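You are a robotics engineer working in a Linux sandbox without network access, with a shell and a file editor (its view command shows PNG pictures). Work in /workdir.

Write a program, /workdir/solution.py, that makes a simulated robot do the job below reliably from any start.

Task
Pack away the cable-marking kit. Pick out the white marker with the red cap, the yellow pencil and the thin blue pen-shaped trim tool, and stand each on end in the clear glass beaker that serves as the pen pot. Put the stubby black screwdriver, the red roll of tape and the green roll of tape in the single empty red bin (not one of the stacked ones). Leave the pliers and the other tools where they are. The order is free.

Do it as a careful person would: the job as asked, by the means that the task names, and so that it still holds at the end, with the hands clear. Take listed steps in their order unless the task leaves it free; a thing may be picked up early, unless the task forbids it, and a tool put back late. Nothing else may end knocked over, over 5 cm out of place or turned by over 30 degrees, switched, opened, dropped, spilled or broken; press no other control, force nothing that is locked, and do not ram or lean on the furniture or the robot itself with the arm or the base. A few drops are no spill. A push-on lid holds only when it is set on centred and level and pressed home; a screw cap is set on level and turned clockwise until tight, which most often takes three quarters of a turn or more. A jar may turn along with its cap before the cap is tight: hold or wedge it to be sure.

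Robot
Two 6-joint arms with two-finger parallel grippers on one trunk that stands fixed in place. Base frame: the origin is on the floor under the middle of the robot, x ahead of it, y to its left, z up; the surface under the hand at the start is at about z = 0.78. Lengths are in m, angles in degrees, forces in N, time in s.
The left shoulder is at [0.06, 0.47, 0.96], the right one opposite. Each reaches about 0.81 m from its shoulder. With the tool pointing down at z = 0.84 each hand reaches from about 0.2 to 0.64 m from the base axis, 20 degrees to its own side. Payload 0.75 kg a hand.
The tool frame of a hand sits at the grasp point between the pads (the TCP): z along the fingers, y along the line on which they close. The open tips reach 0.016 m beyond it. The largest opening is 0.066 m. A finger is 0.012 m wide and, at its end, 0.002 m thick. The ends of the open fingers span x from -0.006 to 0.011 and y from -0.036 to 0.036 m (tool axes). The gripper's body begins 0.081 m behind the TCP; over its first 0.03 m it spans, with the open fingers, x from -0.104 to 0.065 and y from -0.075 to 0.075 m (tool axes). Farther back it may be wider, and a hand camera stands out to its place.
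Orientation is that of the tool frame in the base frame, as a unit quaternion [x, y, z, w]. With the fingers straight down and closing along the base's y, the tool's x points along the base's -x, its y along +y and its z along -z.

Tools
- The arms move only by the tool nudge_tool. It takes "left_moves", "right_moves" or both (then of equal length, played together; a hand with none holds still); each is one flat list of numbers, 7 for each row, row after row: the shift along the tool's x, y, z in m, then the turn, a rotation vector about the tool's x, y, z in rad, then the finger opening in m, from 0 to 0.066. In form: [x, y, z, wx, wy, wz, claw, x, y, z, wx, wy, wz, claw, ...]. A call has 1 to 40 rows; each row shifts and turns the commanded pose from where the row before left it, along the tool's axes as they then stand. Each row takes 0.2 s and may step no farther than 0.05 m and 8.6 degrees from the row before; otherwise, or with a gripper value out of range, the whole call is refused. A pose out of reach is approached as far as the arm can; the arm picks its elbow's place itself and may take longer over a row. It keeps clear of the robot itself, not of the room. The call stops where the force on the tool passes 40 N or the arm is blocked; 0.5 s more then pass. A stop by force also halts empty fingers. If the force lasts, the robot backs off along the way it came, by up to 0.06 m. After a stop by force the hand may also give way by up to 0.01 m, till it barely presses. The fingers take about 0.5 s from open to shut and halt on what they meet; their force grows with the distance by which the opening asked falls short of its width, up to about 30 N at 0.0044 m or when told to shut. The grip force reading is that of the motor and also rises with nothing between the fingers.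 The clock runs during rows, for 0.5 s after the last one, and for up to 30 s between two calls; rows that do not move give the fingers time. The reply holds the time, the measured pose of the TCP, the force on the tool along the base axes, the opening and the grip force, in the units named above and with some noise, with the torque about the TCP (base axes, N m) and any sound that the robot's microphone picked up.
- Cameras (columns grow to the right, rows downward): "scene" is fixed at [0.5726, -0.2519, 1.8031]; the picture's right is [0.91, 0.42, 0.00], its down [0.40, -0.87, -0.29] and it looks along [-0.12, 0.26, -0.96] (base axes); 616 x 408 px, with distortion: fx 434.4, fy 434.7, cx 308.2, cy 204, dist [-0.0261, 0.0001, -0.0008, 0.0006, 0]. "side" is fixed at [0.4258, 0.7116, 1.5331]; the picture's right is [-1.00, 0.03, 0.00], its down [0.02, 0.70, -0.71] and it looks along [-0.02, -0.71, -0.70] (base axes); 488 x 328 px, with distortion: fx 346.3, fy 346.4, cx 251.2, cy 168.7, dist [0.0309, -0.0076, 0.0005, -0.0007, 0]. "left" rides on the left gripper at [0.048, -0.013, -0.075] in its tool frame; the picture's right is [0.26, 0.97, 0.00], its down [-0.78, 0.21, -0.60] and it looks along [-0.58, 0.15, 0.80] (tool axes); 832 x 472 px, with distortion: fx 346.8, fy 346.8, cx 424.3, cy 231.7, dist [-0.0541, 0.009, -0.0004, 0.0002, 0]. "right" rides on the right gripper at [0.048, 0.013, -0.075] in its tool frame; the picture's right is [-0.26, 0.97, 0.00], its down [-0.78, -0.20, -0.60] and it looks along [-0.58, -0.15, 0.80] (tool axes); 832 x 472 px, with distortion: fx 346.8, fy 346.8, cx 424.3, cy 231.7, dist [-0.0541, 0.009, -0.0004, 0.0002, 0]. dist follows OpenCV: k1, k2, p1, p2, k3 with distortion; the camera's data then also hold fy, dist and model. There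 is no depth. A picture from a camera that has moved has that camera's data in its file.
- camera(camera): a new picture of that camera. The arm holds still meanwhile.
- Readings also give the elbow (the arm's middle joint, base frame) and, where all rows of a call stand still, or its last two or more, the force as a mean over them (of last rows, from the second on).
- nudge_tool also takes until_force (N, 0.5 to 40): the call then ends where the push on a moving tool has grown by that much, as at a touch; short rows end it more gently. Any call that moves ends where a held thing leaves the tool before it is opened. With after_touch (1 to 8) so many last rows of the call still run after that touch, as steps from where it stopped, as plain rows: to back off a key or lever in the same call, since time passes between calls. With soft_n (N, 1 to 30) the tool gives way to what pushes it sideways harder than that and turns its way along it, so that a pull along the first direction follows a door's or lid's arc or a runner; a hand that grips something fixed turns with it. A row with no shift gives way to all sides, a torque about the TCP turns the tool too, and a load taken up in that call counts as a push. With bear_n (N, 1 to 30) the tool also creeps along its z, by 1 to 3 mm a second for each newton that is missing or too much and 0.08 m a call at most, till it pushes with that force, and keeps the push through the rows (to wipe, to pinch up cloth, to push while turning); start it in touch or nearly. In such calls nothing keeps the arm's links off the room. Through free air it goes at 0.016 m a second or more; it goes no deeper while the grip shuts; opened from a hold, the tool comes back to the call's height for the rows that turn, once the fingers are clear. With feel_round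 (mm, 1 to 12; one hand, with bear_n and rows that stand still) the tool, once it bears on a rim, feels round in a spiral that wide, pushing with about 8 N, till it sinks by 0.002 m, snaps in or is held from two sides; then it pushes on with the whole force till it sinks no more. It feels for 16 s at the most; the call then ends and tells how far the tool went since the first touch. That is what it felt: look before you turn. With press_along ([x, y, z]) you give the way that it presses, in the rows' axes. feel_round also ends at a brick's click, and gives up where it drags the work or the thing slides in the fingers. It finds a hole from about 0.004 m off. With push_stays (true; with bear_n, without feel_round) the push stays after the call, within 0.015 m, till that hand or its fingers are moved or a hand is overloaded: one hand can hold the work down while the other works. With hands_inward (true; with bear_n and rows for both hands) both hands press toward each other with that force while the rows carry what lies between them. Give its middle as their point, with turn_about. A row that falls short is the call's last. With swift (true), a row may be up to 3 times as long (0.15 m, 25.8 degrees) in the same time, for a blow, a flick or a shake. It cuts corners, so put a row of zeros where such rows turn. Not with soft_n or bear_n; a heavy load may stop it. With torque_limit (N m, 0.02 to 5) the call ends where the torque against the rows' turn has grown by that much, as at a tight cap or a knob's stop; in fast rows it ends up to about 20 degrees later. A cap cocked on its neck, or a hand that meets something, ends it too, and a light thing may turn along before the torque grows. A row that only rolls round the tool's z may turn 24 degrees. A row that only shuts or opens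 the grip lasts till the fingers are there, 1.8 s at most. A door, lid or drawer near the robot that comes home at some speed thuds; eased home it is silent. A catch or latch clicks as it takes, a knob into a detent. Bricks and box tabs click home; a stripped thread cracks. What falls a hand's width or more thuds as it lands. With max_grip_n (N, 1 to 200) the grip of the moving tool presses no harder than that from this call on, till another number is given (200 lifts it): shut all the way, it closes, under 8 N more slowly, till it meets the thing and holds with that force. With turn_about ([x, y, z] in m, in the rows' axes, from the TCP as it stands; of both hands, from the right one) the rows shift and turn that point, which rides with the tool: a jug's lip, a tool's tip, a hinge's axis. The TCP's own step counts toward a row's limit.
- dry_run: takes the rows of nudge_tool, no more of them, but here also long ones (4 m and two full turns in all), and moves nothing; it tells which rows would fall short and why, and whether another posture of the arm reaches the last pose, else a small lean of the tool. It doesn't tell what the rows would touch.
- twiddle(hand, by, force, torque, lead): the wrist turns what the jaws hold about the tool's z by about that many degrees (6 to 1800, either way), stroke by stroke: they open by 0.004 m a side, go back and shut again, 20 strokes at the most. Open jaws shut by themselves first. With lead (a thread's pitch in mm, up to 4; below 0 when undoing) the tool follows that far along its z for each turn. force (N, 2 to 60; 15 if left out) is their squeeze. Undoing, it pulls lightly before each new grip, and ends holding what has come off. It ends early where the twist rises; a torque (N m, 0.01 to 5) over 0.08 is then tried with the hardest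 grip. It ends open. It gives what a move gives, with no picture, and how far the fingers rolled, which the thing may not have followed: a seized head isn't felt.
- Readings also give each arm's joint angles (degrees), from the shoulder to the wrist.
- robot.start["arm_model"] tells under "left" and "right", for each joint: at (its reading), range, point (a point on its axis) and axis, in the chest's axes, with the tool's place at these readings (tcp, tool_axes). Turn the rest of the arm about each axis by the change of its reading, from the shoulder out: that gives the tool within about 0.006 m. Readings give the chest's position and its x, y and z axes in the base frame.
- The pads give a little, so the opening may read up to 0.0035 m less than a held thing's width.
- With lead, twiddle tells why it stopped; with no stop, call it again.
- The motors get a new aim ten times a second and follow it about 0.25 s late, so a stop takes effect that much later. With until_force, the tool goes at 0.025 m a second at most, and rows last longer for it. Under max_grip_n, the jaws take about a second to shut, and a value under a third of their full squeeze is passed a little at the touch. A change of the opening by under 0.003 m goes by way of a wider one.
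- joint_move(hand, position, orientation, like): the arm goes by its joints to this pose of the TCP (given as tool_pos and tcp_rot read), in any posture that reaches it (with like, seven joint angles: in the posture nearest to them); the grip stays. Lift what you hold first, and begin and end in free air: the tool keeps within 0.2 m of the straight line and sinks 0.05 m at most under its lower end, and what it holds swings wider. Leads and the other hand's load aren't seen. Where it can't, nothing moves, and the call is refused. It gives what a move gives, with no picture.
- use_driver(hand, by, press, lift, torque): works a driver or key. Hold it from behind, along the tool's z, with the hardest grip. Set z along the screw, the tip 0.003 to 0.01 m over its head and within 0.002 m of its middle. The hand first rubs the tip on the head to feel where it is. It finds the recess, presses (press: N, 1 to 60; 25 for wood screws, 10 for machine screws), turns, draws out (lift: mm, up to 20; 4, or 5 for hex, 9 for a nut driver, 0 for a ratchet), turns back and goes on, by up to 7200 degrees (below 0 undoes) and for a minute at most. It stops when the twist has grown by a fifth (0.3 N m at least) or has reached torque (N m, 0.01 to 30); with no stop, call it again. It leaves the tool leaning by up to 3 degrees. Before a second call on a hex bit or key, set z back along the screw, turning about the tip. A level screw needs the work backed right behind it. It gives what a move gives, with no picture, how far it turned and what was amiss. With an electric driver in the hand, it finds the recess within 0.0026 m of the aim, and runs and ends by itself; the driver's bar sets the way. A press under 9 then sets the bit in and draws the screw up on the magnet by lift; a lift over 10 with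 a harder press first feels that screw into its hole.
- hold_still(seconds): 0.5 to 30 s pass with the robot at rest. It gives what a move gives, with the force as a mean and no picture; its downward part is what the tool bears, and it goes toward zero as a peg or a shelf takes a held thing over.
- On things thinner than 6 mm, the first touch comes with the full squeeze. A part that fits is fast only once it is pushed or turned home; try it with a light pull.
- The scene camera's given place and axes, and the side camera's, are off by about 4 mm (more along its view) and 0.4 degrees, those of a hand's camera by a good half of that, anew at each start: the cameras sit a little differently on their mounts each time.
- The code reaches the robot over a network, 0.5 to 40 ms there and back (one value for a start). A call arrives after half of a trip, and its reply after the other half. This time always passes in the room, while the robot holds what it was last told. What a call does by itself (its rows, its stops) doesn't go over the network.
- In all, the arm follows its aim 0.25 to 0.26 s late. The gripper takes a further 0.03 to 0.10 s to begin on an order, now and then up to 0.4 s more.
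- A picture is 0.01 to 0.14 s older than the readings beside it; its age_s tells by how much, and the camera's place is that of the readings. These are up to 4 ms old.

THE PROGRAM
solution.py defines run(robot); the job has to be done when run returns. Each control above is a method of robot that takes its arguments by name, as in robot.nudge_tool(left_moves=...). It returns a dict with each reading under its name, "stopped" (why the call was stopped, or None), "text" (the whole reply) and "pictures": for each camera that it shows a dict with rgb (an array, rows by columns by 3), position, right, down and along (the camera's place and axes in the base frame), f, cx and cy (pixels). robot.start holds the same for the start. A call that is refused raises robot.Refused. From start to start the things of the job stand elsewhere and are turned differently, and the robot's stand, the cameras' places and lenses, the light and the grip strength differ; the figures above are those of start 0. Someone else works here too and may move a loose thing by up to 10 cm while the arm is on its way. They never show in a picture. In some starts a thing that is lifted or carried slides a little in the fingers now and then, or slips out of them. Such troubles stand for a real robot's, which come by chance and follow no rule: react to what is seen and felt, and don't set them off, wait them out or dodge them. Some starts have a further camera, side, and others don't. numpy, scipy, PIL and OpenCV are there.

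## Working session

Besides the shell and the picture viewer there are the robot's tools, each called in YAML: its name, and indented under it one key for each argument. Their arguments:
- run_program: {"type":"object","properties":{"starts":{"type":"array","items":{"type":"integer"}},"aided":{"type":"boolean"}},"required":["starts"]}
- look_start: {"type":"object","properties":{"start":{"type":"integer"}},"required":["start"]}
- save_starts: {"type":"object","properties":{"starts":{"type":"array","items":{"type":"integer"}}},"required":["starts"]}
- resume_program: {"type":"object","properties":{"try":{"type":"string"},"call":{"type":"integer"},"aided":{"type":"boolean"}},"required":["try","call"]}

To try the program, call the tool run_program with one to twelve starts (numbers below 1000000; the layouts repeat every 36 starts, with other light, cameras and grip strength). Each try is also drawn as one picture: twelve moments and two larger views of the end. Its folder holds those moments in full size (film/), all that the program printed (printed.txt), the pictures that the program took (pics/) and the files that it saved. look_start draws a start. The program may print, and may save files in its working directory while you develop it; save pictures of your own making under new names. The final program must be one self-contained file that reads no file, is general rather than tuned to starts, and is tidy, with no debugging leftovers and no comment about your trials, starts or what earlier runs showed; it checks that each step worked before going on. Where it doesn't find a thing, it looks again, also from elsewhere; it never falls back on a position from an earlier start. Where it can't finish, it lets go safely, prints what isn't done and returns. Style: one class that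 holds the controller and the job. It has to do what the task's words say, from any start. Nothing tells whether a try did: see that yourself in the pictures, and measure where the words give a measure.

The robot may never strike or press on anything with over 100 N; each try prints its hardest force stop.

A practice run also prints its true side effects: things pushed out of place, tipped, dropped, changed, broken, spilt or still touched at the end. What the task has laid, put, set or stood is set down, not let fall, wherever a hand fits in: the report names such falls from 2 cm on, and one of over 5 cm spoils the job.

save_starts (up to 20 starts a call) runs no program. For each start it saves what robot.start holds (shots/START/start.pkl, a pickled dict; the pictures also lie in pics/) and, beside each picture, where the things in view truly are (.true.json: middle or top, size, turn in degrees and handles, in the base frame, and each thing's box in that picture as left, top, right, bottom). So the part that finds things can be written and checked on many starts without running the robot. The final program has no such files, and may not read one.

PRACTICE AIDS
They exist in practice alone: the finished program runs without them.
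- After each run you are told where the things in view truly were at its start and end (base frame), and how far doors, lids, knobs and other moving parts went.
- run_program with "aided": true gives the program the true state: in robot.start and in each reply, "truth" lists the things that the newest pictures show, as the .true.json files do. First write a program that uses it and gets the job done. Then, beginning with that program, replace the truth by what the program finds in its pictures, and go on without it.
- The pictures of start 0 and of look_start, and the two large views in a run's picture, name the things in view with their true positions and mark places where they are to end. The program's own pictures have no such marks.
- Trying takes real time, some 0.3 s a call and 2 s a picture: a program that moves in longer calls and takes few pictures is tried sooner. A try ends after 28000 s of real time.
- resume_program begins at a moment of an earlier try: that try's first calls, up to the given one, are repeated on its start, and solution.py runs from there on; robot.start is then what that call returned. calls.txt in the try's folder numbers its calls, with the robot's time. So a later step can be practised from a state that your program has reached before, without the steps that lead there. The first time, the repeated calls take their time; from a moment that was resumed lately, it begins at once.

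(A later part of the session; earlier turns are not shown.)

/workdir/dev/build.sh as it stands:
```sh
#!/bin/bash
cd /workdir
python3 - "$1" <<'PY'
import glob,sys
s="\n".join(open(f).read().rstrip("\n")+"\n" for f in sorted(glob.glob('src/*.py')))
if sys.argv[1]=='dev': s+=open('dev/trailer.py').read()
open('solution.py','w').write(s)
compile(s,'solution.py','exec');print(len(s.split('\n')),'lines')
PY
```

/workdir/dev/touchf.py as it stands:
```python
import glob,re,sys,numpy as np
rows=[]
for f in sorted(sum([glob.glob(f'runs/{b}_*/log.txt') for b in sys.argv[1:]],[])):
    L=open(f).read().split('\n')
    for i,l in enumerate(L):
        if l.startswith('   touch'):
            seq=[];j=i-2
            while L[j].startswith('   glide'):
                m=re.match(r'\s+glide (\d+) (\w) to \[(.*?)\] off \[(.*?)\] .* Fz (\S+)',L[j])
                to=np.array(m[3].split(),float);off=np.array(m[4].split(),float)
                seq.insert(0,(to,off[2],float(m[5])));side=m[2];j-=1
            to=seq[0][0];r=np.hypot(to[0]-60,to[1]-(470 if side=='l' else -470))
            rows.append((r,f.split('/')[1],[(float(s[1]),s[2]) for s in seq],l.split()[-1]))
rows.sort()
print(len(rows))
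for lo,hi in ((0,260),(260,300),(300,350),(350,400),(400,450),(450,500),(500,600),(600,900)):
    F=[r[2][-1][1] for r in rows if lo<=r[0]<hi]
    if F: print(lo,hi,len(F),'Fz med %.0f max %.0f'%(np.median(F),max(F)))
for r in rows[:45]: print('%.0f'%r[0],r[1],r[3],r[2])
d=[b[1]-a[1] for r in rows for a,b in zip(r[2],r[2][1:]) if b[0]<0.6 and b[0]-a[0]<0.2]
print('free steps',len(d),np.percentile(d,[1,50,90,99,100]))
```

run_program:
  starts: [210,174,246,175,211,247,170,164,173,166]

```text
start 210: the program ran to its end; ended at 296 s after 155 calls; force stops 0; side effects: none; picture: runs/038_start210/film.png
truly, at the start (base frame, m): marker pen middle [0.418, 0.246, 0.789], turned -83.0 degrees; lab beaker middle [0.519, 0.193, 0.827], turned 68.0 degrees; pencil middle [0.271, 0.286, 0.783], turned 43.0 degrees; trim tool middle [0.454, 0.047, 0.783], turned 71.0 degrees; stubby screwdriver middle [0.438, -0.292, 0.796], turned 88.0 degrees; stacking parts bin middle [0.369, -0.108, 0.82], turned 179.0 degrees; insulating tape middle [0.506, -0.17, 0.789], turned 152.0 degrees; insulating tape middle [0.624, 0.257, 0.789], turned 84.0 degrees; nine volt battery middle [0.61, -0.12, 0.804], turned -102.0 degrees; pliers middle [0.673, 0.128, 0.788], turned 18.0 degrees; power resistor middle [0.59, -0.25, 0.785], turned -75.0 degrees
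truly, at the end (base frame, m): marker pen middle [0.507, 0.187, 0.85], turned 78.0 degrees; lab beaker middle [0.519, 0.193, 0.827], turned 68.0 degrees; pencil middle [0.521, 0.189, 0.836], turned 155.0 degrees; trim tool middle [0.533, 0.185, 0.842], turned -121.0 degrees; stubby screwdriver middle [0.371, -0.112, 0.819], turned 88.0 degrees; stacking parts bin middle [0.369, -0.108, 0.82], turned 179.0 degrees; insulating tape middle [0.369, -0.14, 0.792], turned 136.0 degrees; insulating tape middle [0.381, -0.07, 0.792], turned -167.0 degrees; black test probe middle [0.43, -0.644, 0.79], turned -87.0 degrees; red test probe middle [0.43, -0.672, 0.79], turned -87.0 degrees; glass fuse middle [0.58, -0.45, 0.783], turned -20.0 degrees; blackened fuse middle [0.57, -0.35, 0.783], turned 10.0 degrees
truly, parts that move: spray button slides from 0 (shut) to 6 (open) mm: -0 at the start, -0 to -0 on the way, -0 at the end

start 174: the program ran to its end; ended at 302 s after 156 calls; force stops 0; side effects: none; picture: runs/038_start174/film.png
truly, at the start (base frame, m): marker pen middle [0.418, 0.246, 0.789], turned -83.0 degrees; lab beaker middle [0.519, 0.193, 0.827], turned 68.0 degrees; pencil middle [0.271, 0.286, 0.783], turned 43.0 degrees; trim tool middle [0.454, 0.047, 0.783], turned 71.0 degrees; stubby screwdriver middle [0.438, -0.292, 0.796], turned 88.0 degrees; stacking parts bin middle [0.369, -0.108, 0.82], turned 179.0 degrees; insulating tape middle [0.506, -0.17, 0.789], turned 152.0 degrees; insulating tape middle [0.624, 0.257, 0.789], turned 84.0 degrees; nine volt battery middle [0.61, -0.12, 0.804], turned -102.0 degrees
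truly, at the end (base frame, m): marker pen middle [0.537, 0.195, 0.852], turned 108.0 degrees; lab beaker middle [0.519, 0.193, 0.827], turned 68.0 degrees; pencil middle [0.513, 0.191, 0.836], turned 170.0 degrees; trim tool middle [0.531, 0.184, 0.841], turned -121.0 degrees; stubby screwdriver middle [0.37, -0.095, 0.819], turned -91.0 degrees; stacking parts bin middle [0.369, -0.108, 0.82], turned 179.0 degrees; insulating tape middle [0.364, -0.139, 0.792], turned 163.0 degrees; insulating tape middle [0.372, -0.066, 0.792], turned -163.0 degrees; black test probe middle [0.43, -0.644, 0.79], turned -87.0 degrees; red test probe middle [0.43, -0.672, 0.79], turned -87.0 degrees; glass fuse middle [0.58, -0.45, 0.783], turned -20.0 degrees; blackened fuse middle [0.57, -0.35, 0.783], turned 10.0 degrees
truly, parts that move: spray button slides from 0 (shut) to 6 (open) mm: -0 at the start, -0 to -0 on the way, -0 at the end

start 246: the program ran to its end; ended at 293 s after 156 calls; force stops 0; side effects: none; picture: runs/038_start246/film.png
truly, at the start (base frame, m): marker pen middle [0.418, 0.246, 0.789], turned -83.0 degrees; lab beaker middle [0.519, 0.193, 0.827], turned 68.0 degrees; pencil middle [0.271, 0.286, 0.783], turned 43.0 degrees; trim tool middle [0.454, 0.047, 0.783], turned 71.0 degrees; stubby screwdriver middle [0.438, -0.292, 0.796], turned 88.0 degrees; stacking parts bin middle [0.369, -0.108, 0.82], turned 179.0 degrees; insulating tape middle [0.506, -0.17, 0.789], turned 152.0 degrees; insulating tape middle [0.624, 0.257, 0.789], turned 84.0 degrees; nine volt battery middle [0.61, -0.12, 0.804], turned -102.0 degrees; power resistor middle [0.59, -0.25, 0.785], turned -75.0 degrees; pliers middle [0.673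, 0.128, 0.788], turned 18.0 degrees
truly, at the end (base frame, m): marker pen middle [0.536, 0.204, 0.851], turned -84.0 degrees; lab beaker middle [0.519, 0.193, 0.827], turned 68.0 degrees; pencil middle [0.515, 0.19, 0.836], turned -153.0 degrees; trim tool middle [0.531, 0.185, 0.841], turned -122.0 degrees; stubby screwdriver middle [0.369, -0.116, 0.818], turned 89.0 degrees; stacking parts bin middle [0.369, -0.108, 0.82], turned 179.0 degrees; insulating tape middle [0.364, -0.142, 0.792], turned 120.0 degrees; insulating tape middle [0.374, -0.072, 0.792], turned -163.0 degrees; red test probe middle [0.43, -0.672, 0.79], turned -87.0 degrees; glass fuse middle [0.58, -0.45, 0.783], turned -20.0 degrees; blackened fuse middle [0.57, -0.35, 0.783], turned 10.0 degrees
truly, parts that move: spray button slides from 0 (shut) to 6 (open) mm: -0 at the start, -0 to -0 on the way, -0 at the end

start 175: the program ran to its end; ended at 301 s after 154 calls; force stops 0; side effects: none; picture: runs/038_start175/film.png
truly, at the start (base frame, m): marker pen middle [0.441, 0.356, 0.789], turned 127.0 degrees; lab beaker middle [0.461, 0.132, 0.827], turned 82.0 degrees; pencil middle [0.281, 0.27, 0.783], turned 109.0 degrees; trim tool middle [0.295, 0.007, 0.783], turned 162.0 degrees; stubby screwdriver middle [0.375, -0.298, 0.796], turned -72.0 degrees; stacking parts bin middle [0.447, -0.057, 0.82], turned -113.0 degrees; insulating tape middle [0.515, -0.203, 0.789], turned 5.0 degrees; insulating tape middle [0.558, 0.232, 0.789], turned 70.0 degrees; pliers middle [0.673, 0.128, 0.788], turned 18.0 degrees; nine volt battery middle [0.61, -0.12, 0.804], turned -102.0 degrees
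truly, at the end (base frame, m): marker pen middle [0.47, 0.143, 0.848], turned 174.0 degrees; lab beaker middle [0.461, 0.132, 0.827], turned 82.0 degrees; pencil middle [0.476, 0.132, 0.841], turned -131.0 degrees; trim tool middle [0.47, 0.122, 0.841], turned -135.0 degrees; stubby screwdriver middle [0.433, -0.055, 0.818], turned -25.0 degrees; stacking parts bin middle [0.447, -0.057, 0.82], turned -113.0 degrees; insulating tape middle [0.481, -0.066, 0.792], turned 63.0 degrees; insulating tape middle [0.407, -0.046, 0.792], turned -5.0 degrees; black test probe middle [0.43, -0.644, 0.79], turned -87.0 degrees; red test probe middle [0.43, -0.671, 0.79], turned -87.0 degrees; glass fuse middle [0.58, -0.45, 0.783], turned -20.0 degrees
truly, parts that move: spray button slides from 0 (shut) to 6 (open) mm: -0 at the start, -0 to -0 on the way, -0 at the end

start 211: the program ran to its end; ended at 296 s after 156 calls; force stops 0; side effects: none; picture: runs/038_start211/film.png
truly, at the start (base frame, m): marker pen middle [0.441, 0.356, 0.789], turned 127.0 degrees; lab beaker middle [0.461, 0.132, 0.827], turned 82.0 degrees; pencil middle [0.281, 0.27, 0.783], turned 109.0 degrees; trim tool middle [0.295, 0.007, 0.783], turned 162.0 degrees; stubby screwdriver middle [0.375, -0.298, 0.796], turned -72.0 degrees; stacking parts bin middle [0.447, -0.057, 0.82], turned -113.0 degrees; insulating tape middle [0.515, -0.203, 0.789], turned 5.0 degrees; insulating tape middle [0.558, 0.232, 0.789], turned 70.0 degrees; pliers middle [0.673, 0.128, 0.788], turned 18.0 degrees; nine volt battery middle [0.61, -0.12, 0.804], turned -102.0 degrees
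truly, at the end (base frame, m): marker pen middle [0.46, 0.117, 0.85], turned 150.0 degrees; lab beaker middle [0.461, 0.132, 0.827], turned 82.0 degrees; pencil middle [0.47, 0.114, 0.843], turned -121.0 degrees; trim tool middle [0.473, 0.131, 0.84], turned 57.0 degrees; stubby screwdriver middle [0.449, -0.064, 0.835], turned -35.0 degrees; stacking parts bin middle [0.447, -0.057, 0.82], turned -113.0 degrees; insulating tape middle [0.413, -0.048, 0.811], turned 75.0 degrees; insulating tape middle [0.415, -0.048, 0.792], turned -5.0 degrees; black test probe middle [0.43, -0.644, 0.79], turned -87.0 degrees; red test probe middle [0.43, -0.671, 0.79], turned -87.0 degrees; glass fuse middle [0.58, -0.45, 0.783], turned -20.0 degrees; blackened fuse middle [0.57, -0.35, 0.783], turned 10.0 degrees

start 247: the program ran to its end; ended at 302 s after 157 calls; force stops 0; side effects: none; picture: runs/038_start247/film.png
truly, at the start (base frame, m): marker pen middle [0.441, 0.356, 0.789], turned 127.0 degrees; lab beaker middle [0.461, 0.132, 0.827], turned 82.0 degrees; pencil middle [0.281, 0.27, 0.783], turned 109.0 degrees; trim tool middle [0.295, 0.007, 0.783], turned 162.0 degrees; stubby screwdriver middle [0.375, -0.298, 0.796], turned -72.0 degrees; stacking parts bin middle [0.447, -0.057, 0.82], turned -113.0 degrees; insulating tape middle [0.515, -0.203, 0.789], turned 5.0 degrees; insulating tape middle [0.558, 0.232, 0.789], turned 70.0 degrees; nine volt battery middle [0.61, -0.12, 0.804], turned -102.0 degrees
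truly, at the end (base frame, m): marker pen middle [0.472, 0.135, 0.851], turned 136.0 degrees; lab beaker middle [0.461, 0.132, 0.827], turned 82.0 degrees; pencil middle [0.481, 0.133, 0.842], turned -156.0 degrees; trim tool middle [0.469, 0.123, 0.84], turned -139.0 degrees; stubby screwdriver middle [0.443, -0.045, 0.837], turned 6.0 degrees; stacking parts bin middle [0.447, -0.057, 0.82], turned -113.0 degrees; insulating tape middle [0.414, -0.049, 0.811], turned 77.0 degrees; insulating tape middle [0.414, -0.047, 0.792], turned -3.0 degrees; black test probe middle [0.43, -0.644, 0.79], turned -87.0 degrees; red test probe middle [0.43, -0.671, 0.79], turned -87.0 degrees; glass fuse middle [0.58, -0.45, 0.783], turned -20.0 degrees
truly, parts that move: spray button slides from 0 (shut) to 6 (open) mm: -0 at the start, -0 to -0 on the way, -0 at the end

start 170: the program ran to its end; ended at 317 s after 173 calls; force stops 0; side effects: none; picture: runs/038_start170/film.png
truly, at the start (base frame, m): marker pen middle [0.448, 0.305, 0.789], turned -69.0 degrees; lab beaker middle [0.517, 0.078, 0.827], turned -42.0 degrees; pencil middle [0.353, 0.26, 0.783], turned 27.0 degrees; trim tool middle [0.397, 0.1, 0.783], turned 34.0 degrees; stubby screwdriver middle [0.357, -0.266, 0.796], turned -20.0 degrees; stacking parts bin middle [0.331, -0.067, 0.82], turned 62.0 degrees; insulating tape middle [0.484, -0.311, 0.789], turned -51.0 degrees; insulating tape middle [0.572, 0.254, 0.789], turned 11.0 degrees; nine volt battery middle [0.61, -0.12, 0.804], turned -102.0 degrees
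truly, at the end (base frame, m): marker pen middle [0.524, 0.093, 0.85], turned -167.0 degrees; lab beaker middle [0.517, 0.078, 0.827], turned -42.0 degrees; pencil middle [0.526, 0.073, 0.839], turned -63.0 degrees; trim tool middle [0.533, 0.078, 0.84], turned 66.0 degrees; stubby screwdriver middle [0.33, -0.068, 0.819], turned -29.0 degrees; stacking parts bin middle [0.331, -0.067, 0.82], turned 62.0 degrees; insulating tape middle [0.376, -0.089, 0.792], turned 15.0 degrees; insulating tape middle [0.306, -0.055, 0.792], turned -33.0 degrees; black test probe middle [0.43, -0.644, 0.79], turned -87.0 degrees; red test probe middle [0.43, -0.671, 0.79], turned -87.0 degrees; glass fuse middle [0.58, -0.45, 0.783], turned -20.0 degrees
truly, parts that move: spray button slides from 0 (shut) to 6 (open) mm: -0 at the start, -0 to -0 on the way, -0 at the end

start 164: the program ran to its end; ended at 338 s after 172 calls; force stops 0; side effects: none; picture: runs/038_start164/film.png
truly, at the start (base frame, m): marker pen middle [0.334, 0.334, 0.789], turned -165.0 degrees; lab beaker middle [0.462, 0.174, 0.827], turned 65.0 degrees; pencil middle [0.306, 0.213, 0.783], turned -107.0 degrees; trim tool middle [0.284, 0.164, 0.783], turned 90.0 degrees; stubby screwdriver middle [0.282, -0.219, 0.796], turned -39.0 degrees; stacking parts bin middle [0.358, -0.022, 0.82], turned -157.0 degrees; insulating tape middle [0.45, -0.276, 0.789], turned -5.0 degrees; insulating tape middle [0.566, 0.238, 0.789], turned 63.0 degrees; nine volt battery middle [0.61, -0.12, 0.804], turned -102.0 degrees; pliers middle [0.673, 0.128, 0.788], turned 18.0 degrees
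truly, at the end (base frame, m): marker pen middle [0.468, 0.161, 0.85], turned 153.0 degrees; lab beaker middle [0.462, 0.174, 0.827], turned 65.0 degrees; pencil middle [0.481, 0.175, 0.842], turned 59.0 degrees; trim tool middle [0.474, 0.17, 0.84], turned -132.0 degrees; stubby screwdriver middle [0.346, -0.006, 0.814], turned 115.0 degrees; stacking parts bin middle [0.358, -0.022, 0.82], turned -157.0 degrees; insulating tape middle [0.366, -0.044, 0.792], turned 26.0 degrees; insulating tape middle [0.338, 0.024, 0.792], turned -56.0 degrees; black test probe middle [0.43, -0.644, 0.79], turned -87.0 degrees; glass fuse middle [0.58, -0.45, 0.783], turned -20.0 degrees
truly, parts that move: spray button slides from 0 (shut) to 6 (open) mm: -0 at the start, -0 to -0 on the way, -0 at the end

start 173: the program ran to its end; ended at 388 s after 197 calls; force stops 0; side effects: none; picture: runs/038_start173/film.png
truly, at the start (base frame, m): marker pen middle [0.503, 0.275, 0.789], turned 26.0 degrees; lab beaker middle [0.516, 0.085, 0.827], turned 120.0 degrees; pencil middle [0.336, 0.216, 0.783], turned 45.0 degrees; trim tool middle [0.361, 0.015, 0.783], turned 127.0 degrees; stubby screwdriver middle [0.386, -0.37, 0.796], turned 92.0 degrees; stacking parts bin middle [0.391, -0.119, 0.82], turned 102.0 degrees; insulating tape middle [0.564, -0.187, 0.789], turned 118.0 degrees; insulating tape middle [0.603, 0.182, 0.789], turned -88.0 degrees
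truly, at the end (base frame, m): marker pen middle [0.522, 0.069, 0.852], turned -172.0 degrees; lab beaker middle [0.516, 0.085, 0.827], turned 120.0 degrees; pencil middle [0.519, 0.092, 0.837], turned -104.0 degrees; trim tool middle [0.526, 0.08, 0.84], turned 177.0 degrees; stubby screwdriver middle [0.411, -0.116, 0.819], turned -169.0 degrees; stacking parts bin middle [0.391, -0.119, 0.82], turned 102.0 degrees; insulating tape middle [0.439, -0.11, 0.792], turned 99.0 degrees; insulating tape middle [0.357, -0.136, 0.792], turned -115.0 degrees; black test probe middle [0.48, -0.694, 0.79], turned -87.0 degrees
truly, parts that move: spray button slides from 0 (shut) to 6 (open) mm: -0 at the start, -0 to -0 on the way, -0 at the end

start 166: the program ran to its end; ended at 293 s after 156 calls; force stops 0; side effects: none; picture: runs/038_start166/film.png
truly, at the start (base frame, m): marker pen middle [0.49, 0.298, 0.789], turned -165.0 degrees; lab beaker middle [0.469, 0.095, 0.827], turned -3.0 degrees; pencil middle [0.316, 0.178, 0.783], turned 12.0 degrees; trim tool middle [0.346, 0.061, 0.783], turned 106.0 degrees; stubby screwdriver middle [0.382, -0.379, 0.796], turned -24.0 degrees; stacking parts bin middle [0.417, -0.093, 0.82], turned -112.0 degrees; insulating tape middle [0.544, -0.312, 0.789], turned 143.0 degrees; insulating tape middle [0.621, 0.206, 0.789], turned -94.0 degrees; nine volt battery middle [0.66, -0.17, 0.804], turned -102.0 degrees; power resistor middle [0.64, -0.3, 0.785], turned -75.0 degrees
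truly, at the end (base frame, m): marker pen middle [0.469, 0.084, 0.848], turned 129.0 degrees; lab beaker middle [0.469, 0.095, 0.827], turned -3.0 degrees; pencil middle [0.477, 0.077, 0.841], turned -133.0 degrees; trim tool middle [0.481, 0.094, 0.838], turned -135.0 degrees; stubby screwdriver middle [0.411, -0.094, 0.819], turned -13.0 degrees; stacking parts bin middle [0.417, -0.093, 0.82], turned -112.0 degrees; insulating tape middle [0.453, -0.103, 0.792], turned -165.0 degrees; insulating tape middle [0.382, -0.086, 0.792], turned 136.0 degrees; black test probe middle [0.48, -0.694, 0.79], turned -87.0 degrees
truly, parts that move: spray button slides from 0 (shut) to 6 (open) mm: -0 at the start, -0 to -0 on the way, -0 at the end
```

```bash
cd /workdir && python3 dev/touchf.py 038 2>&1 | head -32; grep -h -A1 "^   touch" runs/038_*/log.txt | grep -v "^--" | paste - - | cut -c1-90; grep "PRINT\|STOP\|SOUND\|Trace" runs/038_*/log.txt | cut -c1-170; dev/build.sh final; awk 'length>120' solution.py | wc -l; diff solution.py /tmp/solution_035.py
```

```text
21
0 260 3 Fz med 24 max 28
260 300 3 Fz med 19 max 22
300 350 4 Fz med 18 max 21
350 400 1 Fz med 19 max 19
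450 500 3 Fz med 14 max 16
500 600 7 Fz med 10 max 14
226 038_start174 w7 [(-0.2, 14.5), (1.2, 28.4)]
232 038_start246 w7 [(1.0, 7.6), (1.0, 11.9), (2.2, 18.2)]
236 038_start210 w7 [(-1.0, 8.6), (0.4, -8.0), (1.8, 23.7)]
275 038_start247 w7 [(-0.9, 9.0), (0.4, 12.8), (1.5, 22.4)]
276 038_start175 w7 [(1.3, 8.7), (2.5, 10.5)]
281 038_start211 w7 [(1.0, 7.3), (1.4, 14.5), (2.6, 19.1)]
313 038_start170 w7 [(0.4, 7.2), (1.1, 5.9), (2.2, 7.1), (2.8, 10.1), (4.1, 17.6)]
320 038_start164 w7 [(0.2, 6.0), (0.9, 11.9), (1.9, 18.1)]
333 038_start173 w7 [(2.0, 13.6), (4.6, 21.4)]
337 038_start166 w7 [(0.3, 6.8), (2.5, 17.2)]
352 038_start164 w7 [(-0.1, 6.0), (1.1, 12.1), (3.3, 18.8)]
457 038_start170 w7 [(0.5, 6.2), (1.7, 5.1), (4.2, 14.5)]
480 038_start166 w7 [(-0.9, 5.1), (1.0, -4.2), (3.2, 12.1)]
493 038_start211 w7 [(1.4, 5.8), (2.6, 10.7), (5.1, 15.5)]
523 038_start174 w7 [(0.1, 8.4), (1.8, 10.9), (5.2, 13.1)]
530 038_start246 w7 [(1.0, 5.7), (1.4, 2.4), (2.6, 8.2), (5.1, 9.5)]
534 038_start210 w7 [(-0.1, 4.4), (1.2, 12.4), (3.7, 11.0)]
540 038_start170 w7 [(0.8, 5.1), (3.3, 9.7)]
548 038_start173 w7 [(0.6, 5.5), (1.7, 2.6), (4.7, 8.8)]
553 038_start247 w7 [(0.4, 5.3), (0.4, 3.9), (2.4, 7.0), (4.9, 13.8)]
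557 038_start175 w7 [(1.4, 5.3), (2.9, 5.9)]
free steps 1 [-1.4 -1.4 -1.4 -1.4 -1.4]
   touch left -1.4 w7	   grip 94 l 0.0 -> 0.0061 25.9 F [-2.6, 4.0, -0.8]
   touch left 0.2 w7	   grip 125 l 0.0 -> 0.0058 25.9 F [0.9, -1.9, -0.2]
   touch left -1.8 w7	   grip 86 l 0.0 -> 0.0057 23.1 F [-6.8, 11.9, -0.3]
   touch left -0.3 w7	   grip 112 l 0.0 -> 0.0058 23.0 F [-5.2, 6.5, -0.2]
   touch left 1.8 w7	   grip 82 l 0.011 -> 0.0106 0.1 F [4.2, -6.2, -2.3]
   touch left -0.5 w7	   grip 101 l 0.0 -> 0.0058 25.0 F [7.4, -8.1, 0.3]
   touch left -0.8 w7	   grip 130 l 0.0 -> 0.0057 24.6 F [8.0, -2.6, -0.2]
   touch left -1.4 w7	   grip 124 l 0.0 -> 0.006 23.3 F [0.3, 0.4, -0.2]
   touch left 2.6 w7	   grip 152 l 0.0 -> 0.0059 23.0 F [0.7, -1.9, -0.6]
   touch left -0.1 w7	   grip 84 l 0.0 -> 0.0061 23.2 F [5.8, -4.2, 0.7]
   touch left 0.6 w7	   grip 111 l 0.0 -> 0.0059 23.1 F [-2.9, 3.9, -0.6]
   touch left -0.0 w7	   grip 82 l 0.0 -> 0.0061 32.9 F [6.6, -12.3, -0.6]
   touch left 1.0 w7	   grip 110 l 0.0 -> 0.0059 32.7 F [5.8, -8.2, -0.4]
   touch left -1.6 w7	   grip 83 l 0.0 -> 0.0059 30.1 F [-3.9, 4.5, 0.4]
   touch left -0.6 w7	   grip 110 l 0.0 -> 0.006 30.2 F [-2.6, 4.0, -0.5]
   touch left -0.1 w7	   grip 83 l 0.0 -> 0.0058 25.7 F [-1.5, 2.9, 0.0]
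   touch left -0.7 w7	   grip 112 l 0.0 -> 0.0059 25.8 F [-1.0, 2.3, 0.7]
   touch left -2.7 w7	   grip 84 l 0.0 -> 0.0057 26.6 F [0.7, 0.6, 0.2]
   touch left -0.1 w7	   grip 111 l 0.0 -> 0.0057 27.2 F [-0.9, 1.4, 0.1]
   touch left -2.5 w7	   grip 84 l 0.0 -> 0.006 33.0 F [-6.9, 14.5, -0.2]
   touch left -1.3 w7	   grip 113 l 0.0 -> 0.0057 32.9 F [-3.1, 2.3, 2.3]
runs/038_start170/log.txt:   STOP 85 stopped in row 7 (left hand): the held thing left the tool; the commanded pose is now the measured one
runs/038_start170/log.txt:PRINT trying again: stopped in row 7 (left hand): the held thing left the tool; the commanded pose is now the measured one
runs/038_start173/log.txt:   STOP 37 stopped in row 6 (right hand): the held thing left the tool; the commanded pose is now the measured one
runs/038_start173/log.txt:PRINT trying again: stopped in row 6 (right hand): the held thing left the tool; the commanded pose is now the measured one
runs/038_start173/log.txt:PRINT trying again: the green tape is not where it was
1764 lines
0
1506,1513c1506,1509
<     def feel_table(self, side, grasp, friction):
<         """Lowers the fingertips in small steps until they rest on the table; gives that touch, if there is one.
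< 
<         A folded arm is stiffer, so it takes finer steps. Friction is the upward force that is read in free air.
<         """
<         folded = np.linalg.norm((grasp.tcp - SHOULDER[side])[:2]) < 0.33
<         step, before = 0.00125 if folded else 0.0025, np.inf
<         for depth in np.arange(0.0, 0.011, step):
---
>     def feel_table(self, side, grasp):
>         """Lowers the fingertips in small steps until they rest on the table; gives that touch, if there is one."""
>         before = np.inf
>         for depth in (0.0, 0.0025, 0.005, 0.0075, 0.01):
1517,1518c1513
<             held_back = height + depth > (0.0025 if before - height < 0.4 * step else 0.0045)
<             if held_back or self.reading[side + "_force"][2] > friction + 10:
---
>             if height + depth > (0.0025 if before - height < 0.001 else 0.0045):
1547d1541
<         friction = self.reading[side + "_force"][2]
1551c1545
<         touch = self.feel_table(side, grasp, friction) if grasp.flat else None
---
>         touch = self.feel_table(side, grasp) if grasp.flat else None
```

run_program:
  starts: [216,217,218,219,220,221,222,223,224,225,226,227]

```text
start 216: the program ran to its end; ended at 320 s after 161 calls; force stops 0; side effects: none; picture: runs/039_start216/film.png
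truly, at the start (base frame, m): marker pen middle [0.511, 0.299, 0.789], turned 94.0 degrees; lab beaker middle [0.47, 0.14, 0.827], turned -11.0 degrees; pencil middle [0.464, 0.281, 0.783], turned 2.0 degrees; trim tool middle [0.387, 0.096, 0.783], turned -180.0 degrees; stubby screwdriver middle [0.451, -0.178, 0.796], turned -61.0 degrees; stacking parts bin middle [0.48, -0.05, 0.82], turned -90.0 degrees; insulating tape middle [0.522, -0.28, 0.789], turned 172.0 degrees; insulating tape middle [0.617, 0.241, 0.789], turned 46.0 degrees
truly, at the end (base frame, m): marker pen middle [0.476, 0.125, 0.849], turned 167.0 degrees; lab beaker middle [0.47, 0.14, 0.827], turned -11.0 degrees; pencil middle [0.485, 0.129, 0.841], turned -103.0 degrees; trim tool middle [0.479, 0.145, 0.837], turned -124.0 degrees; stubby screwdriver middle [0.494, -0.058, 0.819], turned -147.0 degrees; stacking parts bin middle [0.48, -0.05, 0.82], turned -90.0 degrees; insulating tape middle [0.517, -0.045, 0.792], turned -135.0 degrees; insulating tape middle [0.444, -0.061, 0.792], turned -66.0 degrees; black test probe middle [0.48, -0.644, 0.79], turned -87.0 degrees; red test probe middle [0.48, -0.671, 0.79], turned -87.0 degrees
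truly, parts that move: spray button slides from 0 (shut) to 6 (open) mm: -0 at the start, -0 to -0 on the way, -0 at the end
trying again: the screwdriver is not where it was

start 217: the program ran to its end; ended at 306 s after 168 calls; force stops 0; side effects: none; picture: runs/039_start217/film.png
truly, at the start (base frame, m): marker pen middle [0.315, 0.15, 0.789], turned -177.0 degrees; lab beaker middle [0.461, 0.01, 0.827], turned -19.0 degrees; pencil middle [0.422, 0.183, 0.783], turned 20.0 degrees; trim tool middle [0.346, 0.016, 0.783], turned 52.0 degrees; stubby screwdriver middle [0.306, -0.417, 0.796], turned 119.0 degrees; stacking parts bin middle [0.336, -0.109, 0.82], turned -86.0 degrees; insulating tape middle [0.488, -0.329, 0.789], turned 132.0 degrees; insulating tape middle [0.648, 0.131, 0.789], turned 104.0 degrees; nine volt battery middle [0.61, -0.22, 0.804], turned -102.0 degrees; power resistor middle [0.59, -0.35, 0.785], turned -75.0 degrees
truly, at the end (base frame, m): marker pen middle [0.454, 0.0, 0.851], turned 101.0 degrees; lab beaker middle [0.461, 0.01, 0.827], turned -19.0 degrees; pencil middle [0.474, 0.004, 0.839], turned -134.0 degrees; trim tool middle [0.465, -0.004, 0.84], turned 169.0 degrees; stubby screwdriver middle [0.321, -0.111, 0.814], turned -170.0 degrees; stacking parts bin middle [0.336, -0.109, 0.82], turned -86.0 degrees; insulating tape middle [0.362, -0.105, 0.792], turned -146.0 degrees; insulating tape middle [0.29, -0.116, 0.792], turned -10.0 degrees; black test probe middle [0.43, -0.744, 0.79], turned -87.0 degrees; blackened fuse middle [0.57, -0.45, 0.783], turned 10.0 degrees
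trying again: the trim tool is not where it was

start 218: the program ran to its end; ended at 300 s after 154 calls; force stops 0; side effects: none; picture: runs/039_start218/film.png
truly, at the start (base frame, m): marker pen middle [0.433, 0.288, 0.789], turned 59.0 degrees; lab beaker middle [0.564, 0.047, 0.827], turned -4.0 degrees; pencil middle [0.421, 0.11, 0.783], turned 165.0 degrees; trim tool middle [0.382, 0.014, 0.783], turned 88.0 degrees; stubby screwdriver middle [0.451, -0.363, 0.796], turned -176.0 degrees; stacking parts bin middle [0.401, -0.1, 0.82], turned 80.0 degrees; insulating tape middle [0.523, -0.285, 0.789], turned -19.0 degrees; insulating tape middle [0.554, 0.143, 0.789], turned 55.0 degrees; nine volt battery middle [0.66, -0.17, 0.804], turned -102.0 degrees
truly, at the end (base frame, m): marker pen middle [0.582, 0.044, 0.85], turned 114.0 degrees; lab beaker middle [0.564, 0.047, 0.827], turned -4.0 degrees; pencil middle [0.564, 0.028, 0.841], turned -112.0 degrees; trim tool middle [0.569, 0.039, 0.838], turned -140.0 degrees; stubby screwdriver middle [0.421, -0.106, 0.819], turned 178.0 degrees; stacking parts bin middle [0.401, -0.1, 0.82], turned 80.0 degrees; insulating tape middle [0.449, -0.107, 0.792], turned 64.0 degrees; insulating tape middle [0.367, -0.101, 0.792], turned -40.0 degrees; black test probe middle [0.48, -0.694, 0.79], turned -87.0 degrees; red test probe middle [0.48, -0.722, 0.79], turned -87.0 degrees

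start 219: the program ran to its end; ended at 338 s after 174 calls; force stops 0; side effects: none; picture: runs/039_start219/film.png
truly, at the start (base frame, m): marker pen middle [0.419, 0.324, 0.789], turned -142.0 degrees; lab beaker middle [0.541, 0.112, 0.827], turned -75.0 degrees; pencil middle [0.323, 0.177, 0.783], turned -65.0 degrees; trim tool middle [0.381, 0.094, 0.783], turned 93.0 degrees; stubby screwdriver middle [0.325, -0.217, 0.796], turned -80.0 degrees; stacking parts bin middle [0.467, -0.05, 0.82], turned -122.0 degrees; insulating tape middle [0.54, -0.318, 0.789], turned -117.0 degrees; insulating tape middle [0.564, 0.223, 0.789], turned 132.0 degrees
truly, at the end (base frame, m): marker pen middle [0.544, 0.1, 0.851], turned 153.0 degrees; lab beaker middle [0.541, 0.112, 0.827], turned -75.0 degrees; pencil middle [0.545, 0.087, 0.843], turned 54.0 degrees; trim tool middle [0.552, 0.104, 0.84], turned -114.0 degrees; stubby screwdriver middle [0.483, -0.045, 0.818], turned 135.0 degrees; stacking parts bin middle [0.467, -0.05, 0.82], turned -122.0 degrees; insulating tape middle [0.501, -0.066, 0.792], turned -66.0 degrees; insulating tape middle [0.435, -0.036, 0.792], turned 47.0 degrees; black test probe middle [0.48, -0.644, 0.79], turned -87.0 degrees; red test probe middle [0.48, -0.672, 0.79], turned -87.0 degrees
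truly, parts that move: spray button slides from 0 (shut) to 6 (open) mm: -0 at the start, -0 to -0 on the way, -0 at the end

start 220: the program ran to its end; ended at 461 s after 223 calls; force stops 0; side effects: none; picture: runs/039_start220/film.png
truly, at the start (base frame, m): marker pen middle [0.447, 0.239, 0.789], turned 164.0 degrees; lab beaker middle [0.597, 0.02, 0.827], turned 106.0 degrees; pencil middle [0.561, 0.219, 0.783], turned 2.0 degrees; trim tool middle [0.468, 0.067, 0.783], turned -45.0 degrees; stubby screwdriver middle [0.423, -0.333, 0.796], turned -15.0 degrees; stacking parts bin middle [0.401, -0.151, 0.82], turned -5.0 degrees; insulating tape middle [0.566, -0.312, 0.789], turned -153.0 degrees; insulating tape middle [0.653, 0.188, 0.789], turned 61.0 degrees
truly, at the end (base frame, m): marker pen middle [0.588, 0.009, 0.852], turned -67.0 degrees; lab beaker middle [0.597, 0.02, 0.827], turned 106.0 degrees; pencil middle [0.604, 0.017, 0.836], turned -163.0 degrees; trim tool middle [0.601, 0.005, 0.841], turned -127.0 degrees; stubby screwdriver middle [0.392, -0.169, 0.819], turned 90.0 degrees; stacking parts bin middle [0.401, -0.151, 0.82], turned -5.0 degrees; insulating tape middle [0.391, -0.197, 0.792], turned -154.0 degrees; insulating tape middle [0.401, -0.127, 0.792], turned -168.0 degrees
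truly, parts that move: spray button slides from 0 (shut) to 6 (open) mm: -0 at the start, -0 to -0 on the way, -0 at the end
trying again: the green tape is not where it was
trying again: stopped in row 7 (left hand): the held thing left the tool; the commanded pose is now the measured one
trying again: stopped in row 12 (left hand): the held thing left the tool; the commanded pose is now the measured one

start 221: the program ran to its end; ended at 330 s after 172 calls; force stops 0; side effects: none; picture: runs/039_start221/film.png
truly, at the start (base frame, m): marker pen middle [0.432, 0.215, 0.789], turned 127.0 degrees; lab beaker middle [0.403, 0.083, 0.827], turned 131.0 degrees; pencil middle [0.285, 0.174, 0.783], turned 95.0 degrees; trim tool middle [0.294, -0.097, 0.783], turned 16.0 degrees; stubby screwdriver middle [0.346, -0.337, 0.796], turned 73.0 degrees; stacking parts bin middle [0.445, -0.125, 0.82], turned -163.0 degrees; insulating tape middle [0.456, -0.424, 0.789], turned 0.0 degrees; insulating tape middle [0.557, 0.15, 0.789], turned 54.0 degrees
truly, at the end (base frame, m): marker pen middle [0.414, 0.083, 0.849], turned 55.0 degrees; lab beaker middle [0.403, 0.083, 0.827], turned 131.0 degrees; pencil middle [0.415, 0.094, 0.841], turned -31.0 degrees; trim tool middle [0.4, 0.09, 0.837], turned -89.0 degrees; stubby screwdriver middle [0.445, -0.124, 0.818], turned 108.0 degrees; stacking parts bin middle [0.445, -0.125, 0.82], turned -163.0 degrees; insulating tape middle [0.45, -0.151, 0.792], turned 19.0 degrees; insulating tape middle [0.429, -0.082, 0.792], turned 30.0 degrees; blackened fuse middle [0.57, -0.45, 0.783], turned 10.0 degrees; black test probe middle [0.43, -0.744, 0.79], turned -87.0 degrees

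start 222: the program ran to its end; ended at 330 s after 175 calls; force stops 0; side effects: none; picture: runs/039_start222/film.png
truly, at the start (base frame, m): marker pen middle [0.414, 0.228, 0.789], turned 13.0 degrees; lab beaker middle [0.562, -0.004, 0.827], turned 77.0 degrees; pencil middle [0.353, 0.108, 0.783], turned 135.0 degrees; trim tool middle [0.473, 0.05, 0.783], turned 6.0 degrees; stubby screwdriver middle [0.366, -0.278, 0.796], turned -146.0 degrees; stacking parts bin middle [0.453, -0.128, 0.82], turned 98.0 degrees; insulating tape middle [0.541, -0.309, 0.789], turned 157.0 degrees; insulating tape middle [0.576, 0.154, 0.789], turned -161.0 degrees
truly, at the end (base frame, m): marker pen middle [0.581, -0.001, 0.851], turned 131.0 degrees; lab beaker middle [0.562, -0.004, 0.827], turned 77.0 degrees; pencil middle [0.576, -0.014, 0.842], turned 178.0 degrees; trim tool middle [0.565, -0.016, 0.841], turned -154.0 degrees; stubby screwdriver middle [0.452, -0.132, 0.819], turned 3.0 degrees; stacking parts bin middle [0.453, -0.128, 0.82], turned 98.0 degrees; insulating tape middle [0.426, -0.132, 0.792], turned -112.0 degrees; insulating tape middle [0.499, -0.123, 0.792], turned 156.0 degrees
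truly, parts that move: spray button slides from 0 (shut) to 6 (open) mm: -0 at the start, -0 to -0 on the way, -0 at the end

start 223: the program ran to its end; ended at 369 s after 189 calls; force stops 0; side effects: none; picture: runs/039_start223/film.png
truly, at the start (base frame, m): marker pen middle [0.407, 0.216, 0.789], turned 8.0 degrees; lab beaker middle [0.565, 0.014, 0.827], turned -92.0 degrees; pencil middle [0.35, 0.11, 0.783], turned -139.0 degrees; trim tool middle [0.434, 0.117, 0.783], turned 22.0 degrees; stubby screwdriver middle [0.444, -0.277, 0.796], turned 87.0 degrees; stacking parts bin middle [0.399, -0.101, 0.82], turned -92.0 degrees; insulating tape middle [0.525, -0.299, 0.789], turned -113.0 degrees; insulating tape middle [0.572, 0.179, 0.789], turned 104.0 degrees
truly, at the end (base frame, m): marker pen middle [0.577, 0.015, 0.848], turned 139.0 degrees; lab beaker middle [0.565, 0.014, 0.827], turned -92.0 degrees; pencil middle [0.584, 0.005, 0.841], turned 169.0 degrees; trim tool middle [0.565, 0.001, 0.839], turned -107.0 degrees; stubby screwdriver middle [0.382, -0.095, 0.816], turned 12.0 degrees; stacking parts bin middle [0.399, -0.101, 0.82], turned -92.0 degrees; insulating tape middle [0.425, -0.103, 0.792], turned -33.0 degrees; insulating tape middle [0.353, -0.099, 0.792], turned -66.0 degrees
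truly, parts that move: spray button slides from 0 (shut) to 6 (open) mm: -0 at the start, -0 to -0 on the way, -0 at the end
trying again: stopped in row 7 (right hand): the held thing left the tool; the commanded pose is now the measured one

start 224: the program ran to its end; ended at 351 s after 172 calls; force stops 0; side effects: none; picture: runs/039_start224/film.png
truly, at the start (base frame, m): marker pen middle [0.587, 0.233, 0.789], turned 91.0 degrees; lab beaker middle [0.496, 0.14, 0.827], turned 80.0 degrees; pencil middle [0.426, 0.327, 0.783], turned -160.0 degrees; trim tool middle [0.472, 0.001, 0.783], turned -137.0 degrees; stubby screwdriver middle [0.441, -0.193, 0.796], turned -62.0 degrees; stacking parts bin middle [0.59, -0.043, 0.82], turned 3.0 degrees; insulating tape middle [0.592, -0.28, 0.789], turned 123.0 degrees; insulating tape middle [0.72, 0.253, 0.789], turned 179.0 degrees
truly, at the end (base frame, m): marker pen middle [0.487, 0.133, 0.852], turned -46.0 degrees; lab beaker middle [0.496, 0.14, 0.827], turned 80.0 degrees; pencil middle [0.502, 0.142, 0.837], turned -140.0 degrees; trim tool middle [0.497, 0.129, 0.839], turned -16.0 degrees; stubby screwdriver middle [0.587, -0.088, 0.838], turned -132.0 degrees; stacking parts bin middle [0.59, -0.043, 0.82], turned 3.0 degrees; insulating tape middle [0.603, -0.069, 0.811], turned 111.0 degrees; insulating tape middle [0.597, -0.072, 0.792], turned 101.0 degrees; black test probe middle [0.53, -0.644, 0.79], turned -87.0 degrees
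truly, parts that move: spray button slides from 0 (shut) to 6 (open) mm: -0 at the start, -0 to -0 on the way, -0 at the end

start 225: the program ran to its end; ended at 294 s after 157 calls; force stops 0; side effects: none; picture: runs/039_start225/film.png
truly, at the start (base frame, m): marker pen middle [0.413, 0.313, 0.789], turned -84.0 degrees; lab beaker middle [0.439, 0.096, 0.827], turned 67.0 degrees; pencil middle [0.356, 0.192, 0.783], turned 114.0 degrees; trim tool middle [0.323, 0.085, 0.783], turned 123.0 degrees; stubby screwdriver middle [0.386, -0.276, 0.796], turned 65.0 degrees; stacking parts bin middle [0.44, -0.05, 0.82], turned 83.0 degrees; insulating tape middle [0.514, -0.233, 0.789], turned 88.0 degrees; insulating tape middle [0.685, 0.236, 0.789], turned -3.0 degrees; nine volt battery middle [0.61, -0.12, 0.804], turned -102.0 degrees; pliers middle [0.673, 0.128, 0.788], turned 18.0 degrees; power resistor middle [0.59, -0.25, 0.785], turned -75.0 degrees
truly, at the end (base frame, m): marker pen middle [0.452, 0.101, 0.849], turned 159.0 degrees; lab beaker middle [0.439, 0.096, 0.827], turned 67.0 degrees; pencil middle [0.442, 0.081, 0.841], turned -133.0 degrees; trim tool middle [0.45, 0.085, 0.842], turned -136.0 degrees; stubby screwdriver middle [0.441, -0.043, 0.838], turned 18.0 degrees; stacking parts bin middle [0.44, -0.05, 0.82], turned 83.0 degrees; insulating tape middle [0.414, -0.052, 0.811], turned 116.0 degrees; insulating tape middle [0.416, -0.05, 0.792], turned -15.0 degrees; black test probe middle [0.43, -0.644, 0.79], turned -87.0 degrees; red test probe middle [0.43, -0.672, 0.79], turned -87.0 degrees; glass fuse middle [0.58, -0.45, 0.783], turned -20.0 degrees
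truly, parts that move: spray button slides from 0 (shut) to 6 (open) mm: -0 at the start, -0 to -0 on the way, -0 at the end

start 226: the program ran to its end; ended at 362 s after 189 calls; force stops 0; side effects: none; picture: runs/039_start226/film.png
truly, at the start (base frame, m): marker pen middle [0.47, 0.322, 0.789], turned -40.0 degrees; lab beaker middle [0.548, -0.027, 0.827], turned -71.0 degrees; pencil middle [0.32, 0.203, 0.783], turned 124.0 degrees; trim tool middle [0.346, 0.117, 0.783], turned -96.0 degrees; stubby screwdriver middle [0.335, -0.359, 0.796], turned -38.0 degrees; stacking parts bin middle [0.384, -0.084, 0.82], turned -7.0 degrees; insulating tape middle [0.563, -0.322, 0.789], turned 164.0 degrees; insulating tape middle [0.708, 0.194, 0.789], turned 30.0 degrees
truly, at the end (base frame, m): marker pen middle [0.547, -0.04, 0.851], turned -12.0 degrees; lab beaker middle [0.548, -0.027, 0.827], turned -71.0 degrees; pencil middle [0.56, -0.03, 0.838], turned -90.0 degrees; trim tool middle [0.538, -0.029, 0.839], turned 34.0 degrees; stubby screwdriver middle [0.385, -0.106, 0.819], turned 77.0 degrees; stacking parts bin middle [0.384, -0.084, 0.82], turned -7.0 degrees; insulating tape middle [0.388, -0.06, 0.792], turned 167.0 degrees; insulating tape middle [0.378, -0.134, 0.792], turned 152.0 degrees; black test probe middle [0.48, -0.694, 0.79], turned -87.0 degrees
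truly, parts that move: spray button slides from 0 (shut) to 6 (open) mm: -0 at the start, -0 to -0 on the way, -0 at the end
trying again: the screwdriver is not between the fingers

start 227: the program ran to its end; ended at 385 s after 194 calls; force stops 0; side effects: none; picture: runs/039_start227/film.png
truly, at the start (base frame, m): marker pen middle [0.52, 0.296, 0.789], turned 75.0 degrees; lab beaker middle [0.614, 0.048, 0.827], turned 165.0 degrees; pencil middle [0.414, 0.287, 0.783], turned 98.0 degrees; trim tool middle [0.501, 0.072, 0.783], turned -128.0 degrees; stubby screwdriver middle [0.495, -0.244, 0.796], turned -171.0 degrees; stacking parts bin middle [0.399, -0.052, 0.82], turned 91.0 degrees; insulating tape middle [0.565, -0.373, 0.789], turned -1.0 degrees; insulating tape middle [0.663, 0.196, 0.789], turned 64.0 degrees
truly, at the end (base frame, m): marker pen middle [0.621, 0.036, 0.85], turned 168.0 degrees; lab beaker middle [0.614, 0.048, 0.827], turned 165.0 degrees; pencil middle [0.619, 0.05, 0.836], turned -68.0 degrees; trim tool middle [0.629, 0.05, 0.842], turned 78.0 degrees; stubby screwdriver middle [0.399, -0.06, 0.83], turned -7.0 degrees; stacking parts bin middle [0.399, -0.052, 0.82], turned 91.0 degrees; insulating tape middle [0.372, -0.057, 0.811], turned 18.0 degrees; insulating tape middle [0.372, -0.054, 0.792], turned 78.0 degrees
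truly, parts that move: spray button slides from 0 (shut) to 6 (open) mm: -0 at the start, -0 to -0 on the way, -0 at the end
trying again: the green tape is not between the fingers
trying again: the red tape is not where it was
trying again: stopped in row 7 (right hand): the held thing left the tool; the commanded pose is now the measured one
```

```bash
cd /workdir && python3 -c "
from PIL import Image, ImageDraw
import glob
W=Image.new('RGB',(3*616,4*408))
for i,d in enumerate(sorted(glob.glob('runs/039_*'))):
    im=Image.open(sorted(glob.glob(d+'/film/*.png'))[-1]).convert('RGB'); im.thumbnail((616,408))
    ImageDraw.Draw(im).text((5,5),d[-3:],fill=(255,255,0)); W.paste(im,((i%3)*616,(i//3)*408))
W.save('/tmp/ends039.png')"; cmp solution.py runs/039_start227/solution.py && echo same; grep -n -i "open(\|truth\|debug\|imwrite\|pickle\|trailer" solution.py; grep -n "^class \|^import\|^from" solution.py
```

```text
same
6:from collections import namedtuple
7:from contextlib import suppress
8:from functools import lru_cache
9:from itertools import product
10:from types import SimpleNamespace as Record
12:import cv2
13:import numpy as np
14:from scipy.optimize import least_squares
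15:from scipy.spatial import ConvexHull, cKDTree
16:from scipy.spatial.transform import Rotation
25:class Trouble(Exception):
907:class KitPacker:
```

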